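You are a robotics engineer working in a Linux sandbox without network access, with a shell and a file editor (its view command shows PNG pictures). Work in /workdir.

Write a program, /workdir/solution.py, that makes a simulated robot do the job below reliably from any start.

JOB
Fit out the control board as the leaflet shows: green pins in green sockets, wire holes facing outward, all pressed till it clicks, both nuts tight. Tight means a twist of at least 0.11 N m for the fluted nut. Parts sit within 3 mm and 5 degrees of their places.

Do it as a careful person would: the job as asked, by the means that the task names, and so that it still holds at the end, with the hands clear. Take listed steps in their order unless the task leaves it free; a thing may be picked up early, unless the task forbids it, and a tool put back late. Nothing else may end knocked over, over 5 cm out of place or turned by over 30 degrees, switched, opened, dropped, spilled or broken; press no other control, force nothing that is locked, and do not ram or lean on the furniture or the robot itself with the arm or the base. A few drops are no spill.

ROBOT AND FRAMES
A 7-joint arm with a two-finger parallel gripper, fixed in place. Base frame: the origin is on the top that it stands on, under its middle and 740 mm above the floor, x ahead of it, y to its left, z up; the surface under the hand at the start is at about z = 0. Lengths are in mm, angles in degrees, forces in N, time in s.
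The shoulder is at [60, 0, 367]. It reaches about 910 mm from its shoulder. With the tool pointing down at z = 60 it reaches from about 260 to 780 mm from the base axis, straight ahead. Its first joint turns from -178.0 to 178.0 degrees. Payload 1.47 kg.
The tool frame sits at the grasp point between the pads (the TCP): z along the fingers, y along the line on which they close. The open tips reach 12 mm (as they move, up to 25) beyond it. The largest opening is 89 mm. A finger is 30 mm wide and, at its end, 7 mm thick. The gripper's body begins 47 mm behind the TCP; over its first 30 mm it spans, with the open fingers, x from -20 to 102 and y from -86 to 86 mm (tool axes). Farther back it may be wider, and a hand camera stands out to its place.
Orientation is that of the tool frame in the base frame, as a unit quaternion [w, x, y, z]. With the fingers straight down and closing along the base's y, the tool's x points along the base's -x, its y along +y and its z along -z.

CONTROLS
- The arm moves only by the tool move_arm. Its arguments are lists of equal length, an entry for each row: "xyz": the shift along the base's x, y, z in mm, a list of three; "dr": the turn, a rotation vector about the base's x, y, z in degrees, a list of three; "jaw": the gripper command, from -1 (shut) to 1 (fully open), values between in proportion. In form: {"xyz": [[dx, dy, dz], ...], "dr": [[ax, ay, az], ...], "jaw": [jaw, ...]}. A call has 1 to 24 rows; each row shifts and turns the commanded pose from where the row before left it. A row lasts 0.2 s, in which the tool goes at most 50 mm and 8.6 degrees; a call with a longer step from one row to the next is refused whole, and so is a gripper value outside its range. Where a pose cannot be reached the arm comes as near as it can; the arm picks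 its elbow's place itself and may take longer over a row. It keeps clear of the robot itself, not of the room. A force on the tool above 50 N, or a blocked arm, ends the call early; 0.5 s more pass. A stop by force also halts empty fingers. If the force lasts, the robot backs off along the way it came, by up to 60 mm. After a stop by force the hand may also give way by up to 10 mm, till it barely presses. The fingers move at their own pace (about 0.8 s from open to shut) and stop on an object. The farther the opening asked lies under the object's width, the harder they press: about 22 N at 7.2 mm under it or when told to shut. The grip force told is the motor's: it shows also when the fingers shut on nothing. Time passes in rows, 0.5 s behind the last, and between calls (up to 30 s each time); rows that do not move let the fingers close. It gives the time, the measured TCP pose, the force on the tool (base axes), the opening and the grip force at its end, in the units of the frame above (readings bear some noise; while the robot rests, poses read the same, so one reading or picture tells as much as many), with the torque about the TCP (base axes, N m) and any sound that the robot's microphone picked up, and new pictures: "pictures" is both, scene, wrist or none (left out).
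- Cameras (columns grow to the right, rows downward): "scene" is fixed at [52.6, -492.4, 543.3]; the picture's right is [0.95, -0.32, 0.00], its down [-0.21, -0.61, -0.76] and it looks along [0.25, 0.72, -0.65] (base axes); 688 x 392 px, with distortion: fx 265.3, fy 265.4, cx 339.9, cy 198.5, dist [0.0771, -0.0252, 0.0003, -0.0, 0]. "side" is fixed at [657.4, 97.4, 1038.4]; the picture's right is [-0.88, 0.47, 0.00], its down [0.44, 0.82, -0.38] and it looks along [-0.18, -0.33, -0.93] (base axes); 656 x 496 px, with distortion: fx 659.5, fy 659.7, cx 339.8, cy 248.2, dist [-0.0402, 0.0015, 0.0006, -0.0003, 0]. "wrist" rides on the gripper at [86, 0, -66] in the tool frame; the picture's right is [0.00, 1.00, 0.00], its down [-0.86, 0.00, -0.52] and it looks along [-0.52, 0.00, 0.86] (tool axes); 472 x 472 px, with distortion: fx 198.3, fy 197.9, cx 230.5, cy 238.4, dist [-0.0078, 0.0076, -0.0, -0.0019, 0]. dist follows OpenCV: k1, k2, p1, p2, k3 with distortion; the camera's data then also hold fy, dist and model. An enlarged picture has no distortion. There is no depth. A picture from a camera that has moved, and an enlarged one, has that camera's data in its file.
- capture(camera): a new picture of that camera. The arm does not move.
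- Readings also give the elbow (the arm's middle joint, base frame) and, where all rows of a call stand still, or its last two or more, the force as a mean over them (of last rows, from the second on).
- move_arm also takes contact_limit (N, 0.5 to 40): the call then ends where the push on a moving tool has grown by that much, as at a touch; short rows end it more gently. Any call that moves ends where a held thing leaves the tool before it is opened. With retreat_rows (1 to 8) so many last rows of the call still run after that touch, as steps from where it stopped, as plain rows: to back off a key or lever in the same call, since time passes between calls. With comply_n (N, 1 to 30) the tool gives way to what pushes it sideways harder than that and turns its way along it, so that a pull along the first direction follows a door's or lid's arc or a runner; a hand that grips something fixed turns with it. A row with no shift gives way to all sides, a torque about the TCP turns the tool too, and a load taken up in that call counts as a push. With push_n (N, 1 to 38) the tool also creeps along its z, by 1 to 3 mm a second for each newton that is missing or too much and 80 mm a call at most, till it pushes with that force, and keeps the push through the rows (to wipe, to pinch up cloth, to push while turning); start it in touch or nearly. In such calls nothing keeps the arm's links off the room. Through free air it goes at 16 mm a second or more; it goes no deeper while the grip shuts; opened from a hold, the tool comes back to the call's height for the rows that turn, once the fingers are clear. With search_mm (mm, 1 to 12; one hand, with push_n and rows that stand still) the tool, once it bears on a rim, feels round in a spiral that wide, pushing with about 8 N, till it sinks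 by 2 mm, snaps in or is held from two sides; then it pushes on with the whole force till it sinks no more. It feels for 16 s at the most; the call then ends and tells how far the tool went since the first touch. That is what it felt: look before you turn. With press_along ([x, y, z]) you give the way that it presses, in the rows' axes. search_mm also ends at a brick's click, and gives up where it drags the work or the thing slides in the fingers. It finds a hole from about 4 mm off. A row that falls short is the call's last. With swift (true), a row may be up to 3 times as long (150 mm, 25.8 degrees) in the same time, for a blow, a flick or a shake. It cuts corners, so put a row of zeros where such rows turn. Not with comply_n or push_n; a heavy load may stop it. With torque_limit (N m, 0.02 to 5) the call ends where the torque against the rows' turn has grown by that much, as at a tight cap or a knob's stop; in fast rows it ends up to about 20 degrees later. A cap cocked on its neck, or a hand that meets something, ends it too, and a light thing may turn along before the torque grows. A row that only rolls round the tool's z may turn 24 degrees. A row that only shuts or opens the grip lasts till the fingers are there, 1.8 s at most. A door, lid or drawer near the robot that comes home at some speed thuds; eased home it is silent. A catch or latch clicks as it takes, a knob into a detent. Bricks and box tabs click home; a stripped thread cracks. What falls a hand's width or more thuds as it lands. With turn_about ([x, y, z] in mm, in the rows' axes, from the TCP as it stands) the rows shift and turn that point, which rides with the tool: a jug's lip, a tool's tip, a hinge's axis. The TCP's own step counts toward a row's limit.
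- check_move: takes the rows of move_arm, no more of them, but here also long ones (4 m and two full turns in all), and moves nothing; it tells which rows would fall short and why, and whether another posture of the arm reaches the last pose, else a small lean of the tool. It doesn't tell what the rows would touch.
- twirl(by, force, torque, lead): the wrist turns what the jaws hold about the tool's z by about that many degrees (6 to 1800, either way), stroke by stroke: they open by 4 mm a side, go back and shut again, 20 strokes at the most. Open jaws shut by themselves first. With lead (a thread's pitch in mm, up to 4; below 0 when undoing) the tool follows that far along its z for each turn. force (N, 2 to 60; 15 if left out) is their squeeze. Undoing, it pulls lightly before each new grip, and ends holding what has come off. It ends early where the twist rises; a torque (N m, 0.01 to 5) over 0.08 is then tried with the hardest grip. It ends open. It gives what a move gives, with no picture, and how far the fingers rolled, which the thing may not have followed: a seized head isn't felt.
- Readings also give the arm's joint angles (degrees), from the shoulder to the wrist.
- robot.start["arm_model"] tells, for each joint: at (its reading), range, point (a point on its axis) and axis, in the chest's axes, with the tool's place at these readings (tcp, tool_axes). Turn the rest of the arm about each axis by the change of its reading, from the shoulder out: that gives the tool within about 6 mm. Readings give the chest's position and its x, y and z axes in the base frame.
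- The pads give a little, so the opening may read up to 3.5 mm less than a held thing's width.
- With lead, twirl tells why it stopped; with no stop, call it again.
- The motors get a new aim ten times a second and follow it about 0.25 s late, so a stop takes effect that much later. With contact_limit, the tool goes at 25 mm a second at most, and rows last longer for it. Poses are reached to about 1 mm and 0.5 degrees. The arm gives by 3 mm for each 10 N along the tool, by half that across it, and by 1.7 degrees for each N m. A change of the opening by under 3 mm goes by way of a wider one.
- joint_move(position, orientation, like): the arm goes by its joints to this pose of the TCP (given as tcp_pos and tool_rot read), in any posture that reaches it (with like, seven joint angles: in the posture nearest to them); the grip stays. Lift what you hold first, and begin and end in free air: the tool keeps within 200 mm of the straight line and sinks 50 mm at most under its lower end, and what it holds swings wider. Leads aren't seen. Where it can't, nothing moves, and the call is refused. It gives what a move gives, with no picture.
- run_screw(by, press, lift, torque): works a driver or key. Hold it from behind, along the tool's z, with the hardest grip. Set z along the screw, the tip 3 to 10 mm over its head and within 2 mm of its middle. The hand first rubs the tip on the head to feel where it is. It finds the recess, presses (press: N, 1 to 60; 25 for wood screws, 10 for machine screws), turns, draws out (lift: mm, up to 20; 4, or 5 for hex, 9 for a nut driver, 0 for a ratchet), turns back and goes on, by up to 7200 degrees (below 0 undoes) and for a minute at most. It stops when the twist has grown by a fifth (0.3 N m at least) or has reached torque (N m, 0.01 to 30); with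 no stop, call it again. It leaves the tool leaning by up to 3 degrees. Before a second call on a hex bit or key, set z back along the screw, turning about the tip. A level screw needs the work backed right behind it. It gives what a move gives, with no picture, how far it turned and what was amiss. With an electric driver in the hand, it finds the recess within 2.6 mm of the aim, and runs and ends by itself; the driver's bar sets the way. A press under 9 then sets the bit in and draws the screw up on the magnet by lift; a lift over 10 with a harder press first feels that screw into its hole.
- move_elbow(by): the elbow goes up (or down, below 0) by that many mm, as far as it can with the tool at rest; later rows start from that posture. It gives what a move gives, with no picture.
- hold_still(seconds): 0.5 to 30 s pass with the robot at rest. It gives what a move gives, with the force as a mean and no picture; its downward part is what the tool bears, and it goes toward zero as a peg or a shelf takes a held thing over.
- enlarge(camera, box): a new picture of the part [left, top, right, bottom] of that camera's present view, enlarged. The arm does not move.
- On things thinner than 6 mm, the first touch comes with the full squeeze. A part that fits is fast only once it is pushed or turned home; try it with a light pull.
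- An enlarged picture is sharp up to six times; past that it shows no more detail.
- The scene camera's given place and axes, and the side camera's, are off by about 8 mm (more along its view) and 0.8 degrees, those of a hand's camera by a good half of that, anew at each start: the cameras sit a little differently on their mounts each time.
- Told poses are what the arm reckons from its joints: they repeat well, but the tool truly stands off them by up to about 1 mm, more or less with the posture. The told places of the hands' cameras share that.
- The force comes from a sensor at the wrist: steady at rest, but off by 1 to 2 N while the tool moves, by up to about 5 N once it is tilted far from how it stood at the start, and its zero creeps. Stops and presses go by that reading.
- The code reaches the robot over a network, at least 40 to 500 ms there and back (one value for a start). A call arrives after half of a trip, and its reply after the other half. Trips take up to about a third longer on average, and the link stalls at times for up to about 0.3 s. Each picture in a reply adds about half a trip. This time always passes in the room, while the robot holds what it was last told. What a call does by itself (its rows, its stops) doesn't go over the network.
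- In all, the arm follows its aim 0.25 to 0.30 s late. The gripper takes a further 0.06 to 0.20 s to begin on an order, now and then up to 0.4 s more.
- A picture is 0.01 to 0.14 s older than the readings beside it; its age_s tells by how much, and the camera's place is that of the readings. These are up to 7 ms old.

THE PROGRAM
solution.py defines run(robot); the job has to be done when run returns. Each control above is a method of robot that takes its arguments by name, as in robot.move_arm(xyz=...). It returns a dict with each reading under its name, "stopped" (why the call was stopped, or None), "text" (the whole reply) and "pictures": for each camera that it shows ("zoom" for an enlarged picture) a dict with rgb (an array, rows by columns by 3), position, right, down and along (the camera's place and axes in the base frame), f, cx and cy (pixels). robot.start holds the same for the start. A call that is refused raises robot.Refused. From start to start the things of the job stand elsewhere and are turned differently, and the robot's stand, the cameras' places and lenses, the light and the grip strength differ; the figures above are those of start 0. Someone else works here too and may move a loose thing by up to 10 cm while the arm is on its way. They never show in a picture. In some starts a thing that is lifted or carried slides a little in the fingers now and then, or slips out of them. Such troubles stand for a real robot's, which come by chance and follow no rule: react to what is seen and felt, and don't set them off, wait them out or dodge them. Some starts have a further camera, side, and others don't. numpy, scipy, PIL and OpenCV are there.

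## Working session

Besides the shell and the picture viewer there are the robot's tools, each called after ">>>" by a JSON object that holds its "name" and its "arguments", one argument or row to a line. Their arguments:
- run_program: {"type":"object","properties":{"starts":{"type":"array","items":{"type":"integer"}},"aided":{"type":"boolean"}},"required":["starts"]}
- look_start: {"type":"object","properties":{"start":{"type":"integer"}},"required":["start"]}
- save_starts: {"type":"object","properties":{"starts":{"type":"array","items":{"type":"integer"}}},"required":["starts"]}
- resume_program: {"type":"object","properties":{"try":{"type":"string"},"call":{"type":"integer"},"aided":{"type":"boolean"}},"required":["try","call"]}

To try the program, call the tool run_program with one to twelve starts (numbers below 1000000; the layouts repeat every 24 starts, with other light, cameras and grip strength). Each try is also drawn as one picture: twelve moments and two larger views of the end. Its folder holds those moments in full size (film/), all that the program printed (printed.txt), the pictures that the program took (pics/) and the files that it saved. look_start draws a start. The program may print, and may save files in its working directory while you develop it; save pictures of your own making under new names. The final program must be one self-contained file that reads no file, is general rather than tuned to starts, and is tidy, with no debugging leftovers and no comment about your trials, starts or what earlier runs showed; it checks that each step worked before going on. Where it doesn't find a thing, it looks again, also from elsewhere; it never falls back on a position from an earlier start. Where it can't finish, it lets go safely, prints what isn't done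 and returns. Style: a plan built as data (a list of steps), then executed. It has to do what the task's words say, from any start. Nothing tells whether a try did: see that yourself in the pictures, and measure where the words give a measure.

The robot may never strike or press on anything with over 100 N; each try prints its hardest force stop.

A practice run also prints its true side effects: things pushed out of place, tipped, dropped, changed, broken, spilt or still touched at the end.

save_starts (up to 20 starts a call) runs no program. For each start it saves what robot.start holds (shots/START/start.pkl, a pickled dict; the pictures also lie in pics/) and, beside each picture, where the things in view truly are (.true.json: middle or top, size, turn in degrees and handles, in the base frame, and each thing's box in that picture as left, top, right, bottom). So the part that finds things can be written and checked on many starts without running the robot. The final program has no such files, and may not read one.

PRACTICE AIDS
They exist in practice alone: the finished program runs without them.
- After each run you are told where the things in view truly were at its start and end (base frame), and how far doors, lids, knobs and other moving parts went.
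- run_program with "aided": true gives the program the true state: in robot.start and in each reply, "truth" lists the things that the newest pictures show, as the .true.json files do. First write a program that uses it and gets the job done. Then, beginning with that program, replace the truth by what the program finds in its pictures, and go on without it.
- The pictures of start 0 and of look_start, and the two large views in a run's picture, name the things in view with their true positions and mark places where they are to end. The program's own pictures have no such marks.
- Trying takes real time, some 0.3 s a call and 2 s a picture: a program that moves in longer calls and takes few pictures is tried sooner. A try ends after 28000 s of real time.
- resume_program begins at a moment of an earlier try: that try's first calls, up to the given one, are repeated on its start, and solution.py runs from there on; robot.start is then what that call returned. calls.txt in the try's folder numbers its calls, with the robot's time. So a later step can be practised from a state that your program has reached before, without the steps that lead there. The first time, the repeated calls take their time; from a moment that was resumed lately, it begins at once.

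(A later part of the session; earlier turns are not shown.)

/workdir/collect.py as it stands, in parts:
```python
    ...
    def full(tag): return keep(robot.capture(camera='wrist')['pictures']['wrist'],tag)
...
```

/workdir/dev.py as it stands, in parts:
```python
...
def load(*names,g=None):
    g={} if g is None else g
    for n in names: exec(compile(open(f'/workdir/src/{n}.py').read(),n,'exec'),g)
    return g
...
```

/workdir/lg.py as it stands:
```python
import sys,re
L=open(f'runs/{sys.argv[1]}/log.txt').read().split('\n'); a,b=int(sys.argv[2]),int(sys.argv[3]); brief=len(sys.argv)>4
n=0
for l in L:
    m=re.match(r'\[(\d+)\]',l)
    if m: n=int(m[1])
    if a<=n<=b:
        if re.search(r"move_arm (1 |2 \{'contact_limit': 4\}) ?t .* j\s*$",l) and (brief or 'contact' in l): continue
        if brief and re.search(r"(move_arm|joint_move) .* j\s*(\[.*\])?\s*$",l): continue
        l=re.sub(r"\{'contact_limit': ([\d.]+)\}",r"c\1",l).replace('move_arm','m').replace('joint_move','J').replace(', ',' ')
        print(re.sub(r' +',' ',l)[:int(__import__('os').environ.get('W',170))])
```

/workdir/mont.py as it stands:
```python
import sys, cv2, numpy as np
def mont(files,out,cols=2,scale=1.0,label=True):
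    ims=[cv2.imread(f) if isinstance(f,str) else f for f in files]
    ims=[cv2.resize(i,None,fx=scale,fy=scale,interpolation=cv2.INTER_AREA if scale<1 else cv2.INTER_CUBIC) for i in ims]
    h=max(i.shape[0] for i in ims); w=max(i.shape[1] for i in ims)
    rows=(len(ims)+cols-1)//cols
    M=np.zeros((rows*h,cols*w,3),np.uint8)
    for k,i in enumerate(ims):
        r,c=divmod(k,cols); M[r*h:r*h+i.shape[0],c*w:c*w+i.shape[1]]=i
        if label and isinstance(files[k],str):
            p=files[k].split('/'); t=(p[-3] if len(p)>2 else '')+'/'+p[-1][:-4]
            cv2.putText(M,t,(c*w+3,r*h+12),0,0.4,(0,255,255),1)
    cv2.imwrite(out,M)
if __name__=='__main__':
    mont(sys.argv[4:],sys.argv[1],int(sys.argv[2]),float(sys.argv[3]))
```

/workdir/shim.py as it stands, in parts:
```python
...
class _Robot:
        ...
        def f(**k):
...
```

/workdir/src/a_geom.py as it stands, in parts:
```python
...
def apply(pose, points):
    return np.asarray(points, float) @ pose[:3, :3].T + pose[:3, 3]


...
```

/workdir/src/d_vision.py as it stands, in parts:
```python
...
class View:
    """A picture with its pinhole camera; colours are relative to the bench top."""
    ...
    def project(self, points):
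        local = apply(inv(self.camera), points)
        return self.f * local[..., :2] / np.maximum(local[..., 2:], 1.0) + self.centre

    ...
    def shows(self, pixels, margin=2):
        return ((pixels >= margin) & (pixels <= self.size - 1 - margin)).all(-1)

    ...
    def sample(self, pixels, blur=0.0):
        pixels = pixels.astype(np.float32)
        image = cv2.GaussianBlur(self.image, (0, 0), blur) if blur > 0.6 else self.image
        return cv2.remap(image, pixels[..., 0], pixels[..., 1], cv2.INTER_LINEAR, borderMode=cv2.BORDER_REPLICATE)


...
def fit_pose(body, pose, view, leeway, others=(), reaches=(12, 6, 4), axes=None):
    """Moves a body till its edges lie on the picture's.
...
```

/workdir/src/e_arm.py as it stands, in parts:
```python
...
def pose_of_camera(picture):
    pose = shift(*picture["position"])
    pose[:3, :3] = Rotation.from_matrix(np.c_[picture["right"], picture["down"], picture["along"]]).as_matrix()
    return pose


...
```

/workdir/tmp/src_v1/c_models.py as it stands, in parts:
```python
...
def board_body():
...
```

```bash
cd /workdir && W=200 python3 lg.py 019_start1 0 230 b | cut -c1-200 | head -220
```

```text
[3] -- choose terminal block in IN: at [ 393.46 -159.29 12.08] lean 0/0 w 11.9 area 196 0s
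[7] enlarge keys ['stopped' 'text' '5.98 times; it has an f cx and cy of its own' 'truth' 'pictures']
[7] sight GREEN_TERMINAL d [-1.23 -0.2 -0. ] [-0. -0. 0.15] q 0.83 a 0.90
[7] search GREEN_TERMINAL 1 at [ 392.24 -159.51 12.06] yaw 118 tilt 0 q 0.83 a 0.90 0.2s
[7] sight GREEN_TERMINAL d [ 0.24 -0.43 -0.7 ] [-0.45 -0.38 0.08] q 0.87 a 0.90
[7] -- look_again flip q 0.83/0.60 a 0.90/0.72 yaw 118 TRUE terminal block d [ 0.77 -0.5 -0.08] yaw 118.0 tilt 0 1s
[9] sight GREEN_TERMINAL d [-0.1 -0.01 -0. ] [ 0. -0. -0.08] q 0.81 a 0.90
[9] -- look_again flip q 0.81/0.60 a 0.90/0.74 yaw 118 TRUE terminal block d [ 0.87 -0.5 -0.08] yaw 118.0 tilt 0 1s
[14] sight GREEN_TERMINAL d [ 0.42 -0.89 0. ] [-0. -0. -0.16] q 0.56 a 0.92
[14] -- close_on vs plan [-1.51 -0.05 -0.03 -0. -0.14 0.16] marks 126 z 0.5 TRUE terminal block d [-0.04 -0.34 -0.08] yaw 118.0 tilt 1 3s
[19] slide [0. 0. 0.] pitch 1.0 gain 0.001 n 126 0.2s
[19] -- check_hold TRUE terminal block d [ 0.63 -0.79 0.78] yaw 178.0 tilt 0 1s
[20] sight BOARD d [-0.3 0.23 -0.17] [-0. 0.01 -0.01] q 0.72 a 0.74
[22] slide [0. 0. 0.] pitch 1.0 gain 0.017 n 126 0.2s
[22] -- check_hold TRUE terminal block d [ 0.64 0.06 -0.12] yaw 178.0 tilt 0 1s
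[23] sight BOARD d [-0.12 -0.02 -0.14] [-0.01 -0.01 -0.03] q 0.71 a 0.61
[27] -- line_up home 46.3 13s
[28] m 21 c9 t 47.3 [572.2 -275.6 48.6] F [0.1 -0.5 1.1] w 12.0 22.0 j stopped in row 18: the force on the tool changed by as much as was asked; the commanded pose now lies on the row's line as far al
[29] slide [0. 0. 0.] pitch 1.0 gain 0.003 n 126 0.3s
[29] -- check_hold TRUE terminal block d [ 0.52 -0.79 -0.14] yaw 178.0 tilt 0 1s
[36] sight BOARD d [ 0.4 -0.09 -0.45] [0.01 0.04 0.06] q 0.66 a 0.64
[39] m 24 c14 t 69.7 [574.0 -275.0 64.1] F [-0.7 0.4 1.1] w 0.0 23.1 j stopped in row 23: the force on the tool changed by as much as was asked; the commanded pose now lies on the row's line as far al
[41] -- press_home 9s
[42] sight BOARD d [-0.26 0.11 -0.62] [ 0.01 0.02 -0.03] q 0.68 a 0.64
[43] sight GREEN_TERMINAL d [0.03 0.05 0.51] [-0.12 -0.09 0.36] q 0.75 a 0.94
[43] -- attempt DONE terminal block in IN 39s
[43] -- choose terminal block in BED: at [ 208.92 -250.07 12.09] lean 0/0 w 15.4 area 77 0s
[47] sight GREEN_TERMINAL d [-2.21 -0.39 -0. ] [-0. -0. 2.24] q 0.82 a 0.87
[47] search GREEN_TERMINAL 1 at [ 206.77 -250.48 11.96] yaw -122 tilt 0 q 0.83 a 0.88 0.2s
[47] sight GREEN_TERMINAL d [ 0.51 -0.35 -1.48] [-0.04 -0.04 0.08] q 0.86 a 0.88
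[47] -- look_again flip q 0.82/0.54 a 0.88/0.58 yaw -122 TRUE terminal block d [ 0.29 -0.53 -0.09] yaw -122.0 tilt 0 1s
[49] sight GREEN_TERMINAL d [-0.15 -0.01 -0. ] [-0. -0. 0.01] q 0.82 a 0.88
[49] -- look_again flip q 0.82/0.54 a 0.88/0.59 yaw -122 TRUE terminal block d [ 0.44 -0.52 -0.09] yaw -122.0 tilt 0 1s
[53] sight GREEN_TERMINAL d [-0.2 0.21 -0. ] [-0. 0. 0.22] q 0.75 a 0.88
[53] -- close_on vs plan [ 0.24 0.13 0.48 0. -0.1 -0.22] marks 269 z 0.5 TRUE terminal block d [ 0.65 -0.72 -0.09] yaw -122.0 tilt 0 2s
[58] slide [0. 0. 0.] pitch 0.0 gain 0.000 n 269 0.6s
[58] -- check_hold TRUE terminal block d [ 0.97 -0.83 -0.38] yaw 177.0 tilt 1 1s
[59] sight BOARD d [ 0.23 0.07 -0.21] [-0. -0.01 -0.03] q 0.65 a 0.74
[61] slide [0. 0. 0.] pitch 0.5 gain 0.007 n 269 0.6s
[61] -- check_hold TRUE terminal block d [ 0.69 -1.3 -0.3 ] yaw 177.0 tilt 0 1s
[62] sight BOARD d [-0.15 -0.06 -0.34] [ 0.04 -0.04 -0.01] q 0.62 a 0.65
[63] -- line_up home 46.8 12s
[64] m 20 c9 t 111.1 [543.2 -289.1 48.9] F [-0.2 0.2 0.9] w 15.6 18.6 j stopped in row 16: the force on the tool changed by as much as was asked; the commanded pose now lies on the row's line as far a
[65] slide [ 0.2 0. -0.23] pitch 0.5 gain 0.002 n 269 0.5s
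[65] -- check_hold TRUE terminal block d [ 0.42 -1.49 -0.75] yaw 177.0 tilt 0 1s
[72] sight BOARD d [ 0.05 -0.27 -0.54] [-0.01 0.05 0.06] q 0.73 a 0.64
[74] m 24 c14 t 131.0 [543.8 -274.6 64.1] F [-0.5 0.4 1.0] w 0.0 22.7 j stopped in row 24: the force on the tool changed by as much as was asked; the commanded pose now lies on the row's line as far a
[76] -- press_home 9s
[77] sight BOARD d [-0.22 -0. -0.51] [ 0.01 0.04 -0. ] q 0.72 a 0.64
[78] sight GREEN_TERMINAL d [0.03 0.02 0.29] [-0.07 -0.06 0.35] q 0.72 a 0.94
[78] -- attempt DONE terminal block in BED 38s
[78] -- choose terminal block in HOT: at [ 587.94 -146.86 12.1 ] lean 0/0 w 11.9 area 196 0s
[82] sight ORANGE_TERMINAL d [-0.24 0.59 -0. ] [-0. -0. -0.24] q 0.81 a 0.85
[82] search ORANGE_TERMINAL 1 at [ 587.73 -146.32 12.02] yaw 119 tilt 0 q 0.83 a 0.85 0.2s
[82] sight ORANGE_TERMINAL d [ 0.23 -0.55 -0.91] [-0.61 -0.04 0.17] q 0.88 a 0.86
[82] -- look_again flip q 0.81/0.60 a 0.85/0.69 yaw 119 TRUE terminal block d [ 0.3 -0.74 -0.1 ] yaw 119.0 tilt 0 1s
[84] sight ORANGE_TERMINAL d [ 0.12 0.05 -0. ] [-0. -0. -0.15] q 0.81 a 0.89
[84] -- look_again flip q 0.81/0.60 a 0.88/0.74 yaw 119 TRUE terminal block d [ 0.18 -0.79 -0.1 ] yaw 119.0 tilt 0 1s
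[88] sight ORANGE_TERMINAL d [-0.19 0.52 -0. ] [0. 0. 0.49] q 0.60 a 0.87
[88] -- close_on vs plan [-0.31 0.08 -0.52 0. -0.08 -0.49] marks 123 z 0.5 TRUE terminal block d [ 0.58 -1.19 -0.1 ] yaw 119.0 tilt 0 3s
[93] slide [-0.28 0. 0.14] pitch 0.5 gain 0.004 n 123 0.2s
[93] -- check_hold TRUE terminal block d [ 0.85 -0.27 -0.25] yaw 177.0 tilt 0 1s
[94] sight BOARD d [0.32 0.14 0.07] [-0.01 -0.05 -0.03] q 0.70 a 0.74
[96] slide [0. 0. 0.] pitch 1.0 gain 0.007 n 123 0.3s
[96] -- check_hold TRUE terminal block d [ 1.59 -0.81 -0.87] yaw 178.0 tilt 0 1s
[97] sight BOARD d [-0.14 0.15 0.02] [-0.01 -0.04 -0.01] q 0.65 a 0.64
[99] -- line_up home 46.0 12s
[100] m 20 c9 t 171.9 [512.8 -272.9 48.4] F [-0.3 -0.3 0.7] w 12.0 19.4 j stopped in row 15: the force on the tool changed by as much as was asked; the commanded pose now lies on the row's line as far
[101] slide [ 0.9 0. -0.8] pitch 0.0 gain 0.016 n 123 0.2s
[101] -- check_hold TRUE terminal block d [ 0.77 -0.74 -0.43] yaw 177.0 tilt 0 1s
[108] sight BOARD d [-0.07 -0.06 -0.41] [0.01 0.01 0.03] q 0.72 a 0.66
[112] m 24 c14 t 195.7 [514.2 -272.7 64.0] F [-0.8 0.4 1.2] w 0.0 21.8 j stopped in row 24: the force on the tool changed by as much as was asked; the commanded pose now lies on the row's line as far 
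[114] -- press_home 11s
[115] sight BOARD d [ 0.27 -0.1 -0.44] [0.01 0.02 0.02] q 0.72 a 0.67
[116] sight ORANGE_TERMINAL d [0.02 0.03 0.55] [-0.08 -0.01 0.19] q 0.77 a 0.91
[116] -- attempt DONE terminal block in HOT 41s
[116] -- choose fuse in 15A: at [362.83 -20.87 3. ] lean 0/0 w 18.8 area 36 STAGE 0s
[120] sight BLUE_FUSE d [-0.52 0.3 -0. ] [0. 0. 0.77] q 0.74 a 0.81
[120] search BLUE_FUSE 1 at [362.32 -20.58 2.97] yaw -22 tilt 90 q 0.74 a 0.81 0.2s
[120] sight BLUE_FUSE d [ 0.04 -0.01 -0.05] [0.28 0.63 0.03] q 0.75 a 0.81
[120] -- look_again TRUE flat fuse d [ 0.69 -0.42 0. ] yaw -20.0 tilt 90 1s
[122] sight BLUE_FUSE d [-0.24 0.18 -0. ] [-0. -0. -0.02] q 0.00 a -0.96
[122] !! look_again TROUBLE the blue fuse is not where it was expected
[122] !! attempt TROUBLE the blue fuse is not where it was expected
[128] sight BOARD d [ 0.25 -0.18 -0.25] [-0.05 -0.03 -0.07] q 0.75 a 0.74
[133] search BLUE_FUSE 3 at [417.97 -17.55 3. ] yaw -35 tilt 90 q 0.77 a 0.61 0.3s
[133] -- seek blue fuse 3s
[133] -- recover 8s
[133] -- choose fuse in 15A: at [417.97 -17.55 3. ] lean 0/0 w 18.8 area 36 STAGE 0s
[137] sight BLUE_FUSE d [-0.22 0.37 -0. ] [0. 0. 0.43] q 0.74 a 0.79
[137] search BLUE_FUSE 1 at [417.77 -17.19 2.96] yaw -20 tilt 90 q 0.74 a 0.79 0.2s
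[137] sight BLUE_FUSE d [ 0.09 -0.04 -0.16] [ 0.16 0.47 -0.01] q 0.75 a 0.79
[137] -- look_again TRUE flat fuse d [ 0.25 -0.82 -0. ] yaw -23.0 tilt 90 1s
[139] sight BLUE_FUSE d [-0.27 -0.06 -0. ] [-0. -0. -0.04] q 0.77 a 0.79
[139] -- look_again TRUE flat fuse d [ 0.52 -0.76 -0. ] yaw -23.0 tilt 90 1s
[143] m 8 c2.5 t 240.9 [420.6 -18.7 25.2] F [-0.5 0.4 0.5] w 26.0 0.1 j stopped in row 7: the force on the tool changed by as much as was asked; the commanded pose now lies on the row's line as far al
[146] sight BLUE_FUSE d [ 0.19 -0.12 0. ] [ 0. -0.01 -0.41] q 0.67 a 0.43
[146] -- close_on vs plan [-0.45 -0.07 -0.7 -0. 0.06 0.41] marks 201 z 2.7 TRUE flat fuse d [ 0.33 -0.63 0.31] yaw 62.0 tilt 90 4s
[151] sight BOARD d [-0.24 0.42 -0.17] [-0.04 0.04 0.08] q 0.73 a 0.64
[152] slide [0. 0. 0.] pitch 0.0 gain 0.000 n 201 0.4s
[152] -- check_hold TRUE flat fuse d [ 0.57 -0.34 0.11] yaw -166.0 tilt 90 1s
[155] m 15 c2.5 t 261.9 [573.8 -274.7 65.1] F [-0.6 0.3 0.5] w 18.8 20.1 j stopped in row 11: the force on the tool changed by as much as was asked; the commanded pose now lies on the row's line as fa
[159] sight BLUE_FUSE d [-0.31 1.32 0. ] [-0. -0. 0.78] q 0.76 a 0.88
[159] search BLUE_FUSE 1 at [ 581.16 -286.09 3. ] yaw 125 tilt 90 q 0.00 a -1.00 0.1s
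[159] sight BLUE_FUSE d [ 0. -0.05 0.26] [-1.86 0.02 0.04] q 0.78 a 0.90
[159] -- look_again TRUE flat fuse d [ 0.7 -0.37 -0.04] yaw -80.0 tilt 90 1s
[159] -- set_down 12s
[159] -- choose fuse in 15A: at [ 573.3 -276.63 42.04] lean 60/30 w 18.8 area 49 0s
[163] sight BOARD d [-0.53 -0.99 0.13] [-0.01 0.03 -0.13] q 0.70 a 0.81
[164] sight BLUE_FUSE d [0.14 0.34 0. ] [-0. 0. -0.37] q 0.80 a 0.83
[164] search BLUE_FUSE 1 at [ 573.91 -266.08 3. ] yaw 116 tilt 90 q 0.00 a -1.00 0.2s
[164] sight BLUE_FUSE d [-0.04 0.86 1.51] [-0.79 -0.29 0.45] q 0.89 a 0.81
[164] -- look_again TRUE flat fuse d [ 0.98 0.48 -0.38] yaw -80.0 tilt 90 1s
[166] sight BLUE_FUSE d [ 0.4 -0.01 0. ] [-0. 0. 0.03] q 0.84 a 0.81
[166] -- look_again TRUE flat fuse d [ 0.58 0.49 -0.38] yaw -80.0 tilt 90 1s
[171] sight BLUE_FUSE d [-0.09 -0.1 0. ] [-0. 0. 0.13] q 0.81 a 0.75
[171] -- close_on vs plan [ 0.11 0.15 -0.15 0.11 -0.14 -0.06] marks 79 z 42.4 TRUE flat fuse d [ 0.31 0.56 -0.38] yaw -42.0 tilt 90 3s
[180] slide [ 0.44 0. -0.41] pitch 17.5 gain 0.049 n 79 0.2s
[180] -- check_hold TRUE flat fuse d [ 0.61 -0.16 0.15] yaw -2.0 tilt 0 1s
[181] sight BOARD d [ 0.74 0.92 -0.09] [-0.05 -0.03 0.08] q 0.69 a 0.79
[183] slide [-0.06 0. -0.05] pitch 0.0 gain 0.023 n 79 0.2s
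[183] -- check_hold TRUE flat fuse d [-0.41 -0.44 -0.11] yaw -2.0 tilt 0 1s
[184] sight BOARD d [-0.1 0.12 0.15] [-0.07 -0.03 -0.02] q 0.64 a 0.72
[186] -- line_up home 53.6 13s
[187] m 18 c9 t 306.5 [487.2 -269.8 53.6] F [-0.7 -0.7 2.2] w 18.8 27.9 j stopped in row 17: the force on the tool changed by as much as was asked; the commanded pose now lies on the row's line as far
[188] slide [0.06 0. 0.05] pitch 16.0 gain 0.011 n 79 0.1s
[188] -- check_hold TRUE flat fuse d [ 0.24 -0.47 0.51] yaw -2.0 tilt 1 1s
[195] sight BOARD d [-0.1 0.2 -0.39] [-0.02 0. 0.06] q 0.71 a 0.61
[199] !! press_home TROUBLE the part did not click home
[199] !! attempt TROUBLE the part did not click home
[203] sight BOARD d [ 0.24 -0.56 -0.35] [-0.05 -0.03 -0.06] q 0.75 a 0.74
[203] -- recover 2s
[203] -- choose fuse in 15A: at [ 486.13 -271.66 26.98] lean 0/0 w 18.8 area 50 0s
[207] sight BOARD d [-0.12 0.28 -0.06] [-0.03 -0.01 0.03] q 0.76 a 0.74
[208] sight BLUE_FUSE d [0.42 1.76 0. ] [-0. 0. -0.16] q 0.30 a -0.05
[208] search BLUE_FUSE 3 at [ 482.85 -271.28 10. ] yaw -3 tilt 180 q 0.00 a 0.26 0.2s
[208] sight BLUE_FUSE d [0. 0.06 0.01] [0.31 0.07 0.11] q 0.30 a -0.04
[208] !! look_again TROUBLE the blue fuse is not where it was expected
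[208] !! attempt TROUBLE the blue fuse is not where it was expected
[212] sight BOARD d [-0.17 -0.11 -0.31] [-0.04 -0.03 -0.03] q 0.75 a 0.73
```

```bash
cd /workdir && grep -E "^\[(28|39|64|74|100|112|18[4-9]|19[0-9])\]" runs/019_start1/log.txt | sed 's/stopped in row \([0-9]*\): the force on the tool changed by as much as was asked.*as far al/STOP\1/' | cut -c1-330; ls runs/019_start1/ | grep -E "v01(7|8|9)"
```

```text
[28] move_arm 21 {'contact_limit': 9} t 47.3 [572.2, -275.6, 48.6] F [0.1, -0.5, 1.1] w 12.0 22.0 j  STOP18ong as the  
[39] move_arm 24 {'contact_limit': 14} t 69.7 [574.0, -275.0, 64.1] F [-0.7, 0.4, 1.1] w 0.0 23.1 j  STOP23ong as the {'heard': 'snap'} 
[64] move_arm 20 {'contact_limit': 9} t 111.1 [543.2, -289.1, 48.9] F [-0.2, 0.2, 0.9] w 15.6 18.6 j  STOP16ong as the  
[74] move_arm 24 {'contact_limit': 14} t 131.0 [543.8, -274.6, 64.1] F [-0.5, 0.4, 1.0] w 0.0 22.7 j  STOP24ong as the {'heard': 'snap'} 
[100] move_arm 20 {'contact_limit': 9} t 171.9 [512.8, -272.9, 48.4] F [-0.3, -0.3, 0.7] w 12.0 19.4 j  STOP15ong as the  
[112] move_arm 24 {'contact_limit': 14} t 195.7 [514.2, -272.7, 64.0] F [-0.8, 0.4, 1.2] w 0.0 21.8 j  STOP24ong as the {'heard': 'snap'} 
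[184]   sight BOARD d [-0.1   0.12  0.15] [-0.07 -0.03 -0.02] q 0.64 a 0.72
[185] move_arm 3 {'contact_limit': 4} t 301.4 [486.2, -271.2, 61.8] F [-1.7, -0.6, 0.9] w 18.8 27.9 j    
[186] move_arm 2 {'contact_limit': 4} t 302.5 [486.0, -270.3, 61.8] F [-1.7, -0.8, 0.7] w 18.8 28.2 j    
[186] -- line_up home 53.6 13s
[187] move_arm 18 {'contact_limit': 9} t 306.5 [487.2, -269.8, 53.6] F [-0.7, -0.7, 2.2] w 18.8 27.9 j  STOP17ong as the  
[188]   slide [0.06 0.   0.05] pitch 16.0 gain 0.011 n 79 0.1s
[188] -- check_hold  TRUE flat fuse d [ 0.24 -0.47  0.51] yaw -2.0 tilt 1 1s
[189] move_arm 1  t 308.0 [485.7, -269.4, 53.8] F [-1.7, -0.8, 0.8] w 26.0 0.0 j    
[190] move_arm 6 {'contact_limit': 8} t 309.8 [473.4, -269.7, 74.9] F [-1.6, -0.9, 0.7] w 26.0 0.0 j    
[191] move_arm 4  t 311.2 [450.7, -267.4, 134.8] F [-1.5, -0.7, 0.7] w 26.0 0.0 j    
[192] move_arm 1  t 312.4 [450.8, -267.4, 134.7] F [-1.7, -0.8, 0.7] w 0.0 22.6 j    
[193] joint_move   t 316.0 [485.9, -270.9, 151.1] F [-0.6, -0.1, 0.3] w 0.0 22.5 j [-32  22   0 120   0  38 -30]   
[194] move_arm 1  t 316.8 [486.0, -271.1, 151.0] F [-0.8, -0.2, 0.3] w 0.0 22.6 j    
[195]   sight BOARD d [-0.1   0.2  -0.39] [-0.02  0.    0.06] q 0.71 a 0.61
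[196] move_arm 17 {'contact_limit': 4} t 321.1 [485.6, -271.3, 71.2] F [-0.5, 0.0, 0.3] w 0.0 22.8 j    
[197] move_arm 23 {'contact_limit': 14} t 326.4 [488.1, -271.5, 57.7] F [0.8, 0.0, 6.3] w 0.0 22.0 j    
[198] move_arm 6 {'contact_limit': 8} t 328.2 [485.8, -270.6, 78.8] F [-0.7, 0.0, 0.2] w 0.0 22.1 j    
[199] move_arm 4  t 329.6 [487.5, -271.1, 147.5] F [-0.5, -0.2, 0.5] w 0.0 22.5 j    
[199] !! press_home TROUBLE the part did not click home
[199] !! attempt TROUBLE the part did not click home
v0171_BLUE_FUSE.jpg
v0180_slide.jpg
v0181_BOARD.jpg
v0183_slide.jpg
v0184_BOARD.jpg
v0188_slide.jpg
v0195_BOARD.jpg
```

```bash
cd /workdir && R=runs/019_start1; python3 mont.py tmp/m.png 3 1 $R/v0171_BLUE_FUSE.jpg $R/v0183_slide.jpg $R/v0184_BOARD.jpg $R/v0188_slide.jpg $R/v0195_BOARD.jpg $R/v0203_BOARD.jpg
```

```text
(no output)
```

View /workdir/tmp/m.png

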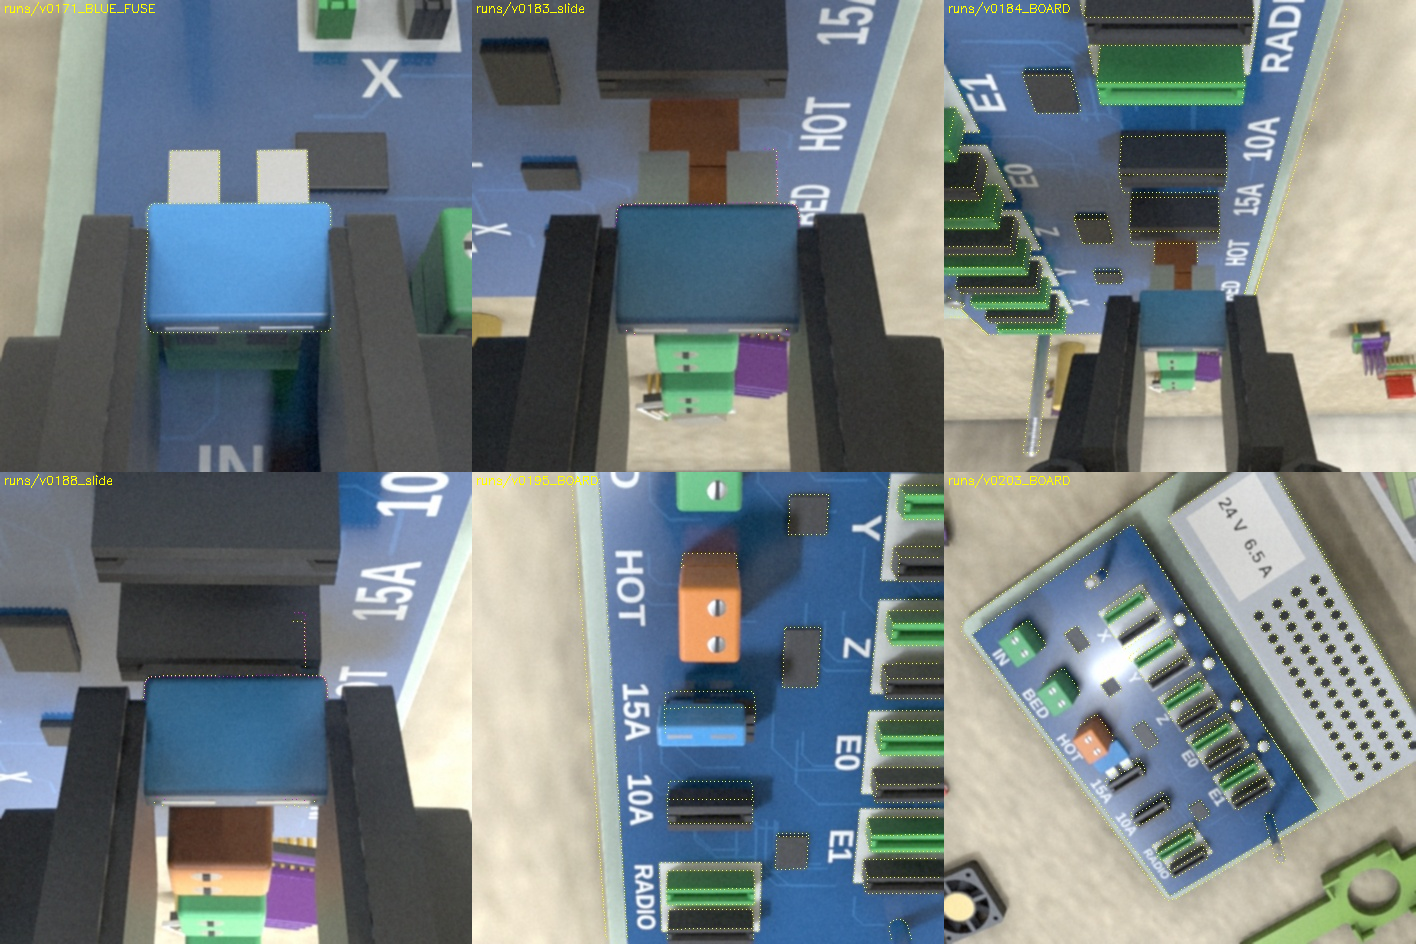

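```bash
cd /workdir && R=runs/019_start1; ls $R/pics | head -5; ls $R/pics | wc -l; python3 - <<'E'
import cv2,numpy as np
a=cv2.imread('runs/019_start1/v0195_BOARD.jpg')[190:370,150:330]; b=cv2.imread('runs/019_start1/v0184_BOARD.jpg')[110:290,140:320]; c=cv2.imread('runs/019_start1/v0188_slide.jpg')[20:300,90:370]
g=lambda x:(255*(cv2.resize(x,(600,600),interpolation=cv2.INTER_CUBIC)/255.)**0.7).astype(np.uint8)
cv2.imwrite('tmp/m.png',np.hstack([g(a),g(b),g(c)]))
E
W=220 python3 lg.py 019_start0 130 330 b | grep -vE "sight|search|look_again" | sed 's/stopped in row.*//' | head -70
```

```text
000_scene.json
000_scene.png
000_side.json
000_side.png
000_wrist.json
230
[132] J REFUSED it found no way there; nothing moved
[138] slide [-0.73 0. 0.53] pitch 0.0 gain 0.014 n 134 0.3s
[138] -- check_hold TRUE terminal block d [ 3.12 -0.04 -1.2 ] yaw 176.0 tilt 0 1s
[141] slide [-0.28 0. 0.14] pitch 0.0 gain 0.011 n 134 0.3s
[141] -- check_hold TRUE terminal block d [ 2.7 0.52 -1.44] yaw 176.0 tilt 0 1s
[143] -- line_up home 47.0 20s
[144] m 20 c9 t 248.2 [469.4 -207.9 55.4] F [-0.3 0.4 1.2] w 12.2 14.9 j 
[145] slide [-0.28 0. 0.14] pitch 0.0 gain 0.002 n 134 0.3s
[145] -- check_hold TRUE terminal block d [ 2.46 0.32 -0.75] yaw 176.0 tilt 0 1s
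[151] -- attempt DONE terminal block in HOT 45s
[151] -- choose fuse in 15A: at [ 216.38 -253.33 2.99] lean 0/0 w 18.8 area 36 STAGE 0s
[159] m 9 c2.5 t 273.5 [217.3 -255.3 25.1] F [0.4 0.3 -0.2] w 25.3 0.1 j 
[162] -- close_on vs plan [ 0.08 -0.23 -0.24 0. -0.02 -0.25] marks 233 z 2.7 TRUE flat fuse d [1.32 0.26 0.3 ] yaw -100.0 tilt 90 3s
[168] slide [-0.06 0. -0.05] pitch 0.5 gain 0.018 n 233 0.5s
[168] -- check_hold TRUE flat fuse d [0.55 0.53 0.29] yaw -152.0 tilt 90 1s
[171] m 15 c2.5 t 293.6 [531.6 -211.0 64.8] F [0.3 0.5 0.2] w 18.9 16.7 j 
[175] -- set_down 11s
[175] -- choose fuse in 15A: at [ 530.79 -213.77 41.69] lean 60/30 w 18.8 area 49 0s
[187] -- close_on vs plan [ 0.58 -0.09 -0.14 0.3 -0. -0.17] marks 91 z 42.5 TRUE flat fuse d [ 0.79 0.83 -0.53] yaw -67.0 tilt 90 3s
[194] slide [0.13 0. 0.1 ] pitch -0.5 gain 0.059 n 91 0.2s
[194] -- check_hold TRUE flat fuse d [ 0.55 0.34 -0.28] yaw -4.0 tilt 0 1s
[197] slide [0.13 0. 0.1 ] pitch -1.5 gain 0.048 n 91 0.2s
[197] -- check_hold TRUE flat fuse d [ 1.02 0.37 -0.02] yaw -4.0 tilt 0 1s
[200] -- line_up home 52.5 13s
[201] m 19 c9 t 337.4 [444.3 -205.2 53.0] F [1.8 -0.2 0.3] w 18.9 19.1 j 
[202] slide [0.06 0. 0.05] pitch -5.5 gain 0.042 n 91 0.2s
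[202] -- check_hold TRUE flat fuse d [ 0.6 0.62 -0.34] yaw -4.0 tilt 0 1s
[212] m 23 c14 t 358.7 [445.8 -206.4 58.2] F [0.2 0.4 4.7] w 0.0 15.9 j 
[214] !! press_home TROUBLE the part did not click home
[214] !! attempt TROUBLE the part did not click home
[218] -- recover 2s
[218] -- choose fuse in 15A: at [ 443.7 -205.87 26.74] lean 0/0 w 18.8 area 50 0s
[229] -- close_on vs plan [ 0.97 0.53 0. 0.01 -0.16 0.13] marks 48 z 17.1 TRUE flat fuse d [ 3.99 -0.91 -1.53] yaw -4.0 tilt 9 3s
[234] slide [0. 0. 0.] pitch 0.0 gain 0.000 n 48 0.1s
[234] -- check_hold TRUE flat fuse d [ 3.89 -0.61 -2.09] yaw -3.0 tilt 6 1s
[237] slide [0. 0. 0.] pitch 0.0 gain 0.000 n 48 0.1s
[237] -- check_hold TRUE flat fuse d [ 3.82 -0.52 -2.06] yaw -3.0 tilt 6 1s
[239] -- line_up home 49.5 8s
[240] m 18 c9 t 398.6 [444.8 -206.5 49.8] F [1.0 0.6 0.8] w 19.2 16.8 j 
[241] slide [0. 0. 0.] pitch 0.0 gain 0.000 n 48 0.1s
[241] -- check_hold TRUE flat fuse d [ 3.87 -1.02 -1.72] yaw -3.0 tilt 6 1s
[254] !! press_home TROUBLE the part did not click home
[254] !! attempt TROUBLE the part did not click home
[258] -- recover 2s
[258] -- choose fuse in 15A: at [ 443.79 -205.92 26.9 ] lean 0/0 w 18.8 area 51 0s
[269] -- close_on vs plan [ 0.66 0.4 -0.24 0. 0.14 -0.42] marks 48 z 17.3 TRUE flat fuse d [ 4.89 -0.28 -1.79] yaw -3.0 tilt 7 2s
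[274] slide [0.05 0. 0.06] pitch 0.0 gain 0.009 n 48 0.1s
[274] -- check_hold TRUE flat fuse d [ 4.47 -0.39 -2.02] yaw -4.0 tilt 7 1s
[277] slide [0. 0. 0.] pitch 0.0 gain 0.000 n 48 0.1s
[277] -- check_hold TRUE flat fuse d [ 4.38 -0.03 -2.25] yaw -4.0 tilt 7 1s
[282] -- line_up home 49.7 9s
[283] m 20 c9 t 466.2 [444.2 -206.7 49.5] F [0.7 1.3 0.3] w 18.9 17.1 j 
[284] slide [0. 0. 0.] pitch 0.0 gain 0.000 n 48 0.1s
[284] -- check_hold TRUE flat fuse d [ 4.3 -0.79 -1.93] yaw -4.0 tilt 7 1s
[296] !! press_home TROUBLE the part did not click home
[296] !! attempt TROUBLE the part did not click home
[300] -- recover 2s
[300] -- choose fuse in 15A: at [ 443.72 -205.73 26.76] lean 0/0 w 18.8 area 50 0s
[311] -- close_on vs plan [ 0.73 0.49 0.01 0. -0.23 -0.22] marks 48 z 17.3 TRUE flat fuse d [ 4.01 -0.7 -1.81] yaw -4.0 tilt 7 3s
[316] slide [0. 0. 0.] pitch -1.0 gain 0.002 n 48 0.1s
[316] -- check_hold TRUE flat fuse d [ 4.32 -0.92 -2.01] yaw -4.0 tilt 7 1s
[319] slide [0. 0. 0.] pitch -0.5 gain 0.000 n 48 0.1s
[319] -- check_hold TRUE flat fuse d [ 3.98 -0.42 -1.64] yaw -4.0 tilt 7 1s
[321] -- line_up home 49.6 7s
[322] m 19 c9 t 529.1 [444.7 -206.0 49.8] F [0.4 0.7 -0.4] w 18.9 16.3 j 
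[323] slide [-0.05 0. -0.06] pitch 0.0 gain 0.011 n 48 0.1s
[323] -- check_hold TRUE flat fuse d [ 4.01 -0.45 -1.79] yaw -4.0 tilt 7 1s
```

View /workdir/tmp/m.png

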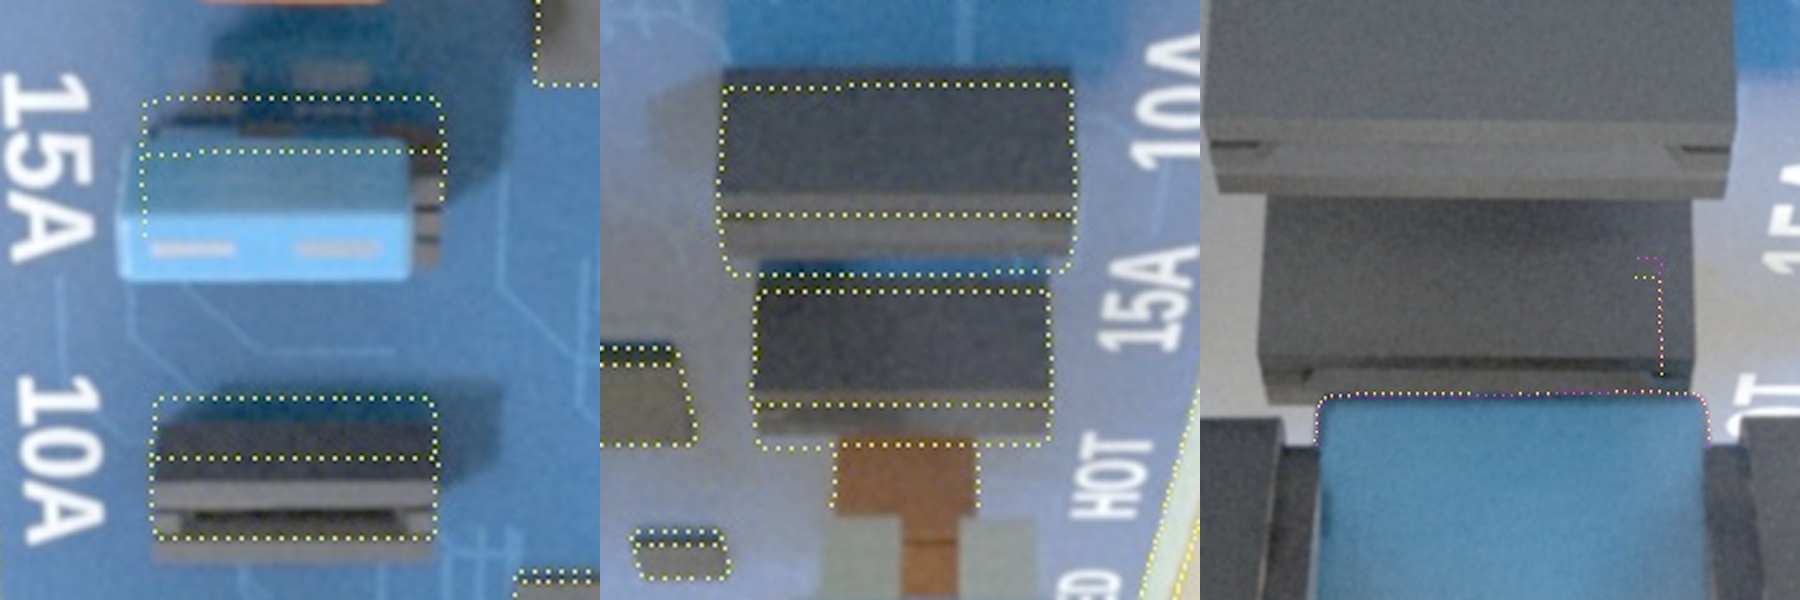

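```bash
cd /workdir && cat dev.py | head -60; cat t_cal.py | head -50; ls runs/014_start0 | head -30; ls runs/014_start0/pics | wc -l; cat runs/019_start1/pics/$(ls runs/019_start1/pics | grep zoom.json | head -1)
```

```text
import pickle,numpy as np,cv2
np.set_printoptions(suppress=True,linewidth=160,precision=2)
from mont import mont
def load(*names,g=None):
    g={} if g is None else g
    for n in names: exec(compile(open(f'/workdir/src/{n}.py').read(),n,'exec'),g)
    return g
def told(p):
    M=np.c_[p['right'],p['down'],p['along']]; u,s,v=np.linalg.svd(M); T=np.eye(4); T[:3,:3]=u@v; T[:3,3]=p['position']; return T
def overlay(g,view,rgb,scene,which=None,S=2,crop=None):
    im=cv2.resize((255*(rgb[:,:,::-1]/255.)**0.75).astype(np.uint8),None,fx=S,fy=S,interpolation=cv2.INTER_CUBIC)
    for k in (range(len(scene)) if which is None else which):
        b,p=scene[k]
        e=g['visible_edges'](b,p,[s for i,s in enumerate(scene) if i!=k],view,step=3)
        for u,c in zip(e.pixels,e.contrast):
            cv2.circle(im,tuple(np.round((u+0.5)*S-0.5).astype(int)),0 if S<2 else 1,(0,255,255) if np.abs(c).sum()>0 else (255,255,0),-1)
    if crop:
        b,p=scene[0]; u=view.project(g['apply'](p,b.points))*S; c=(u.min(0)+u.max(0))/2; h=(u.max(0)-u.min(0)).max()*0.6
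        im=cv2.warpAffine(im,np.array([[2*h/crop,0,c[0]-h],[0,2*h/crop,c[1]-h]]),(crop,crop),flags=cv2.INTER_LINEAR|cv2.WARP_INVERSE_MAP)
    return im
from dev import *
import time,sys
globals().update(load('a_geom','b_colour','b_shape','c_models','d_vision','e_arm'))
BOARD=board_body()
def bench_of(out):
    px=np.concatenate([p['rgb'][100:260,120:350].reshape(-1,3) for p in out if p['tag'][0]=='stereo2' and abs(p['tag'][1])<20]).astype(float)
    c=np.log(px+1); ch=c[:,0]-c[:,2]; m=(ch>0.15)&(ch<0.8)&(c[:,1]<c[:,0])
    return np.median(px[m],0)
def calib(sights,B0,use=(1,1)):
    # sights: (told camera, fit, nominal pose or None for board)
    def res(x):
        D=motion(x[:6]); B=B0@motion(x[6:]); r=[x[:6]/[6,6,8,.6,.6,.6],x[6:]/[30,30,0.7,0.1,0.1,10]]
        for cam,fit,pose,body,slack in sights:
            if not use[pose is not None]: continue
            pred=cam@inv(cam@D)@(B if pose is None else pose)
            e=np.r_[apply(pred,body.middle)-apply(fit.pose,body.middle),six_of(pred@inv(fit.pose))[3:]]
            C=inv(fit.information+1e-6*np.eye(6))+np.diag(np.array(slack)**2)
            r.append(np.linalg.solve(np.linalg.cholesky(C),e))
        return np.concatenate(r)
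    s=least_squares(res,np.zeros(12),loss='soft_l1'); return s.x[:6],B0@motion(s.x[6:]),s.fun[12:].reshape(-1,6)
if __name__=='__main__':
  cal={}
  for s in range(12):
    out,truth,st=pickle.load(open(f'data/{s}.pkl','rb')); bench=bench_of(out)
    t=[t for t in truth if t['name']=='control board'][0]; B0=shift(*t['centre'][:2])@turn(z=t['yaw'])
    sights=[]; q=[]
    for p in out:
        if p['tag'][0]=='board':
            v=View(p,pose_of_camera(p),bench); f=fit_pose(BOARD,B0,v,[8,8,8,1,1,1.5],reaches=(20,10,5,3)); q.append(f.quality)
            sights.append((v.camera,f,None,BOARD,[.35,.35,.35,.08,.08,.08]))
        if p['tag'][0]=='fingers':
            v=View(p,pose_of_camera(p),bench); T=pose_of_reading(p['last']); body=fingers_body(p['last']['gripper_width'])
            f=fit_pose(body,T,v,[8,8,8,.5,.5,.5],reaches=(60,40,20,10,5,3)); q.append(f.quality)
            sights.append((v.camera,f,T,body,[.15,.15,.15,.2,.2,.2])); cam=v.camera; mount=inv(T)@cam
    d,B,r=calib(sights,B0); d1,_,_=calib(sights,B0,(1,0))
    tip=lambda d: apply(mount@motion(d)@inv(mount),[0,0,25])-[0,0,25]
    print(s,bench,np.array(q),'d',d,'board',six_of(inv(B0)@B)[[0,1,2,5]],'\n    tip',tip(d),'board only - all',tip(d1)-tip(d),'res',norm(r,axis=1))
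    cal[s]=(motion(d),B,bench)
  pickle.dump(cal,open('data/cal.pkl','wb'))
calls.txt
film
film.png
log.txt
pics
printed.txt
solution.py
v0009_s_BOARD.jpg
v0066_BOARD.jpg
v0069_BOARD.jpg
v0072_BOARD.jpg
v0075_BOARD.jpg
v0078_BOARD.jpg
v0081_BOARD.jpg
v0084_BOARD.jpg
v0087_BOARD.jpg
v0091_FINGERS.jpg
v0093_FINGERS.jpg
v0095_FINGERS.jpg
v0100_s_RADIO.jpg
v0101_s_RADIO.jpg
v0102_s_SPACER.jpg
v0103_s_NUT.jpg
v0104_s_NUT.jpg
v0105_s_FAN.jpg
v0106_s_FAN.jpg
v0107_s_FAN.jpg
v0111_s_NUT.jpg
v0112_s_FAN.jpg
v0113_s_FAN.jpg
172
{"position": [352.0, -82.7, 187.0], "right": [0.8827, 0.4699, 0.0023], "down": [0.4007, -0.7552, 0.5188], "along": [0.2455, -0.4571, -0.8549], "f": 1184.9, "cx": 244.7, "cy": 313.6, "age_s": 0.017}
```

```bash
cd /workdir && cat > t_board.py <<'E'
from dev import *
import sys
globals().update(load('a_geom','b_colour','b_shape','c_models','d_vision','d_find','e_arm'))
BOARD=board_body(); cal=pickle.load(open('data/cal.pkl','rb'))
S=8; xs=np.arange(-92,92,1/S); ys=np.arange(12,-78,-1/S)
acc={z:[] for z in (24.4,15.6)}
for s in range(12):
    out,truth,st=pickle.load(open(f'data/{s}.pkl','rb')); D,B,bench=cal[s]
    for p in out:
        if p['tag'][0]=='board':
            v=View(p,pose_of_camera(p)@D,bench); f=fit_pose(BOARD,B,v,[2,2,2,.3,.3,.5],reaches=(5,4,3))
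            for z in acc:
                P=np.dstack([*np.meshgrid(xs,ys),np.full((len(ys),len(xs)),z)])
                u=v.project(apply(f.pose,P)); im=v.sample(u); im[~v.shows(u)]=np.nan; acc[z].append(im[...,::-1].astype(np.float16))
ims=[]
for z in acc:
    m=np.concatenate([np.nanmedian(np.array([a[r:r+90] for a in acc[z]],np.float32),0) for r in range(0,len(ys),90)]); im=(255*np.clip(m/1.5,0,1)**0.6).astype(np.uint8)
    cv2.imwrite(f'tmp/ortho{int(z)}.png',im)
    for sol in BOARD.solids:
        for q in [sol]+([sol.bore] if sol.bore else []):
            if abs(q.points[:,2].max()-z)<1.5:
                for a,b in q.points[q.edges]:
                    for t in np.linspace(a,b,int(norm(b-a)*1.5)+2): cv2.circle(im,(int(round((t[0]+92)*S)),int(round((12-t[1])*S))),0,(0,255,255),-1)
    ims.append(im)
cv2.imwrite('tmp/m.png',np.vstack(ims))
E
time python3 t_board.py 2>&1 | tail -3
```

```text
real	0m22.591s
user	0m29.862s
sys	0m1.737s
```

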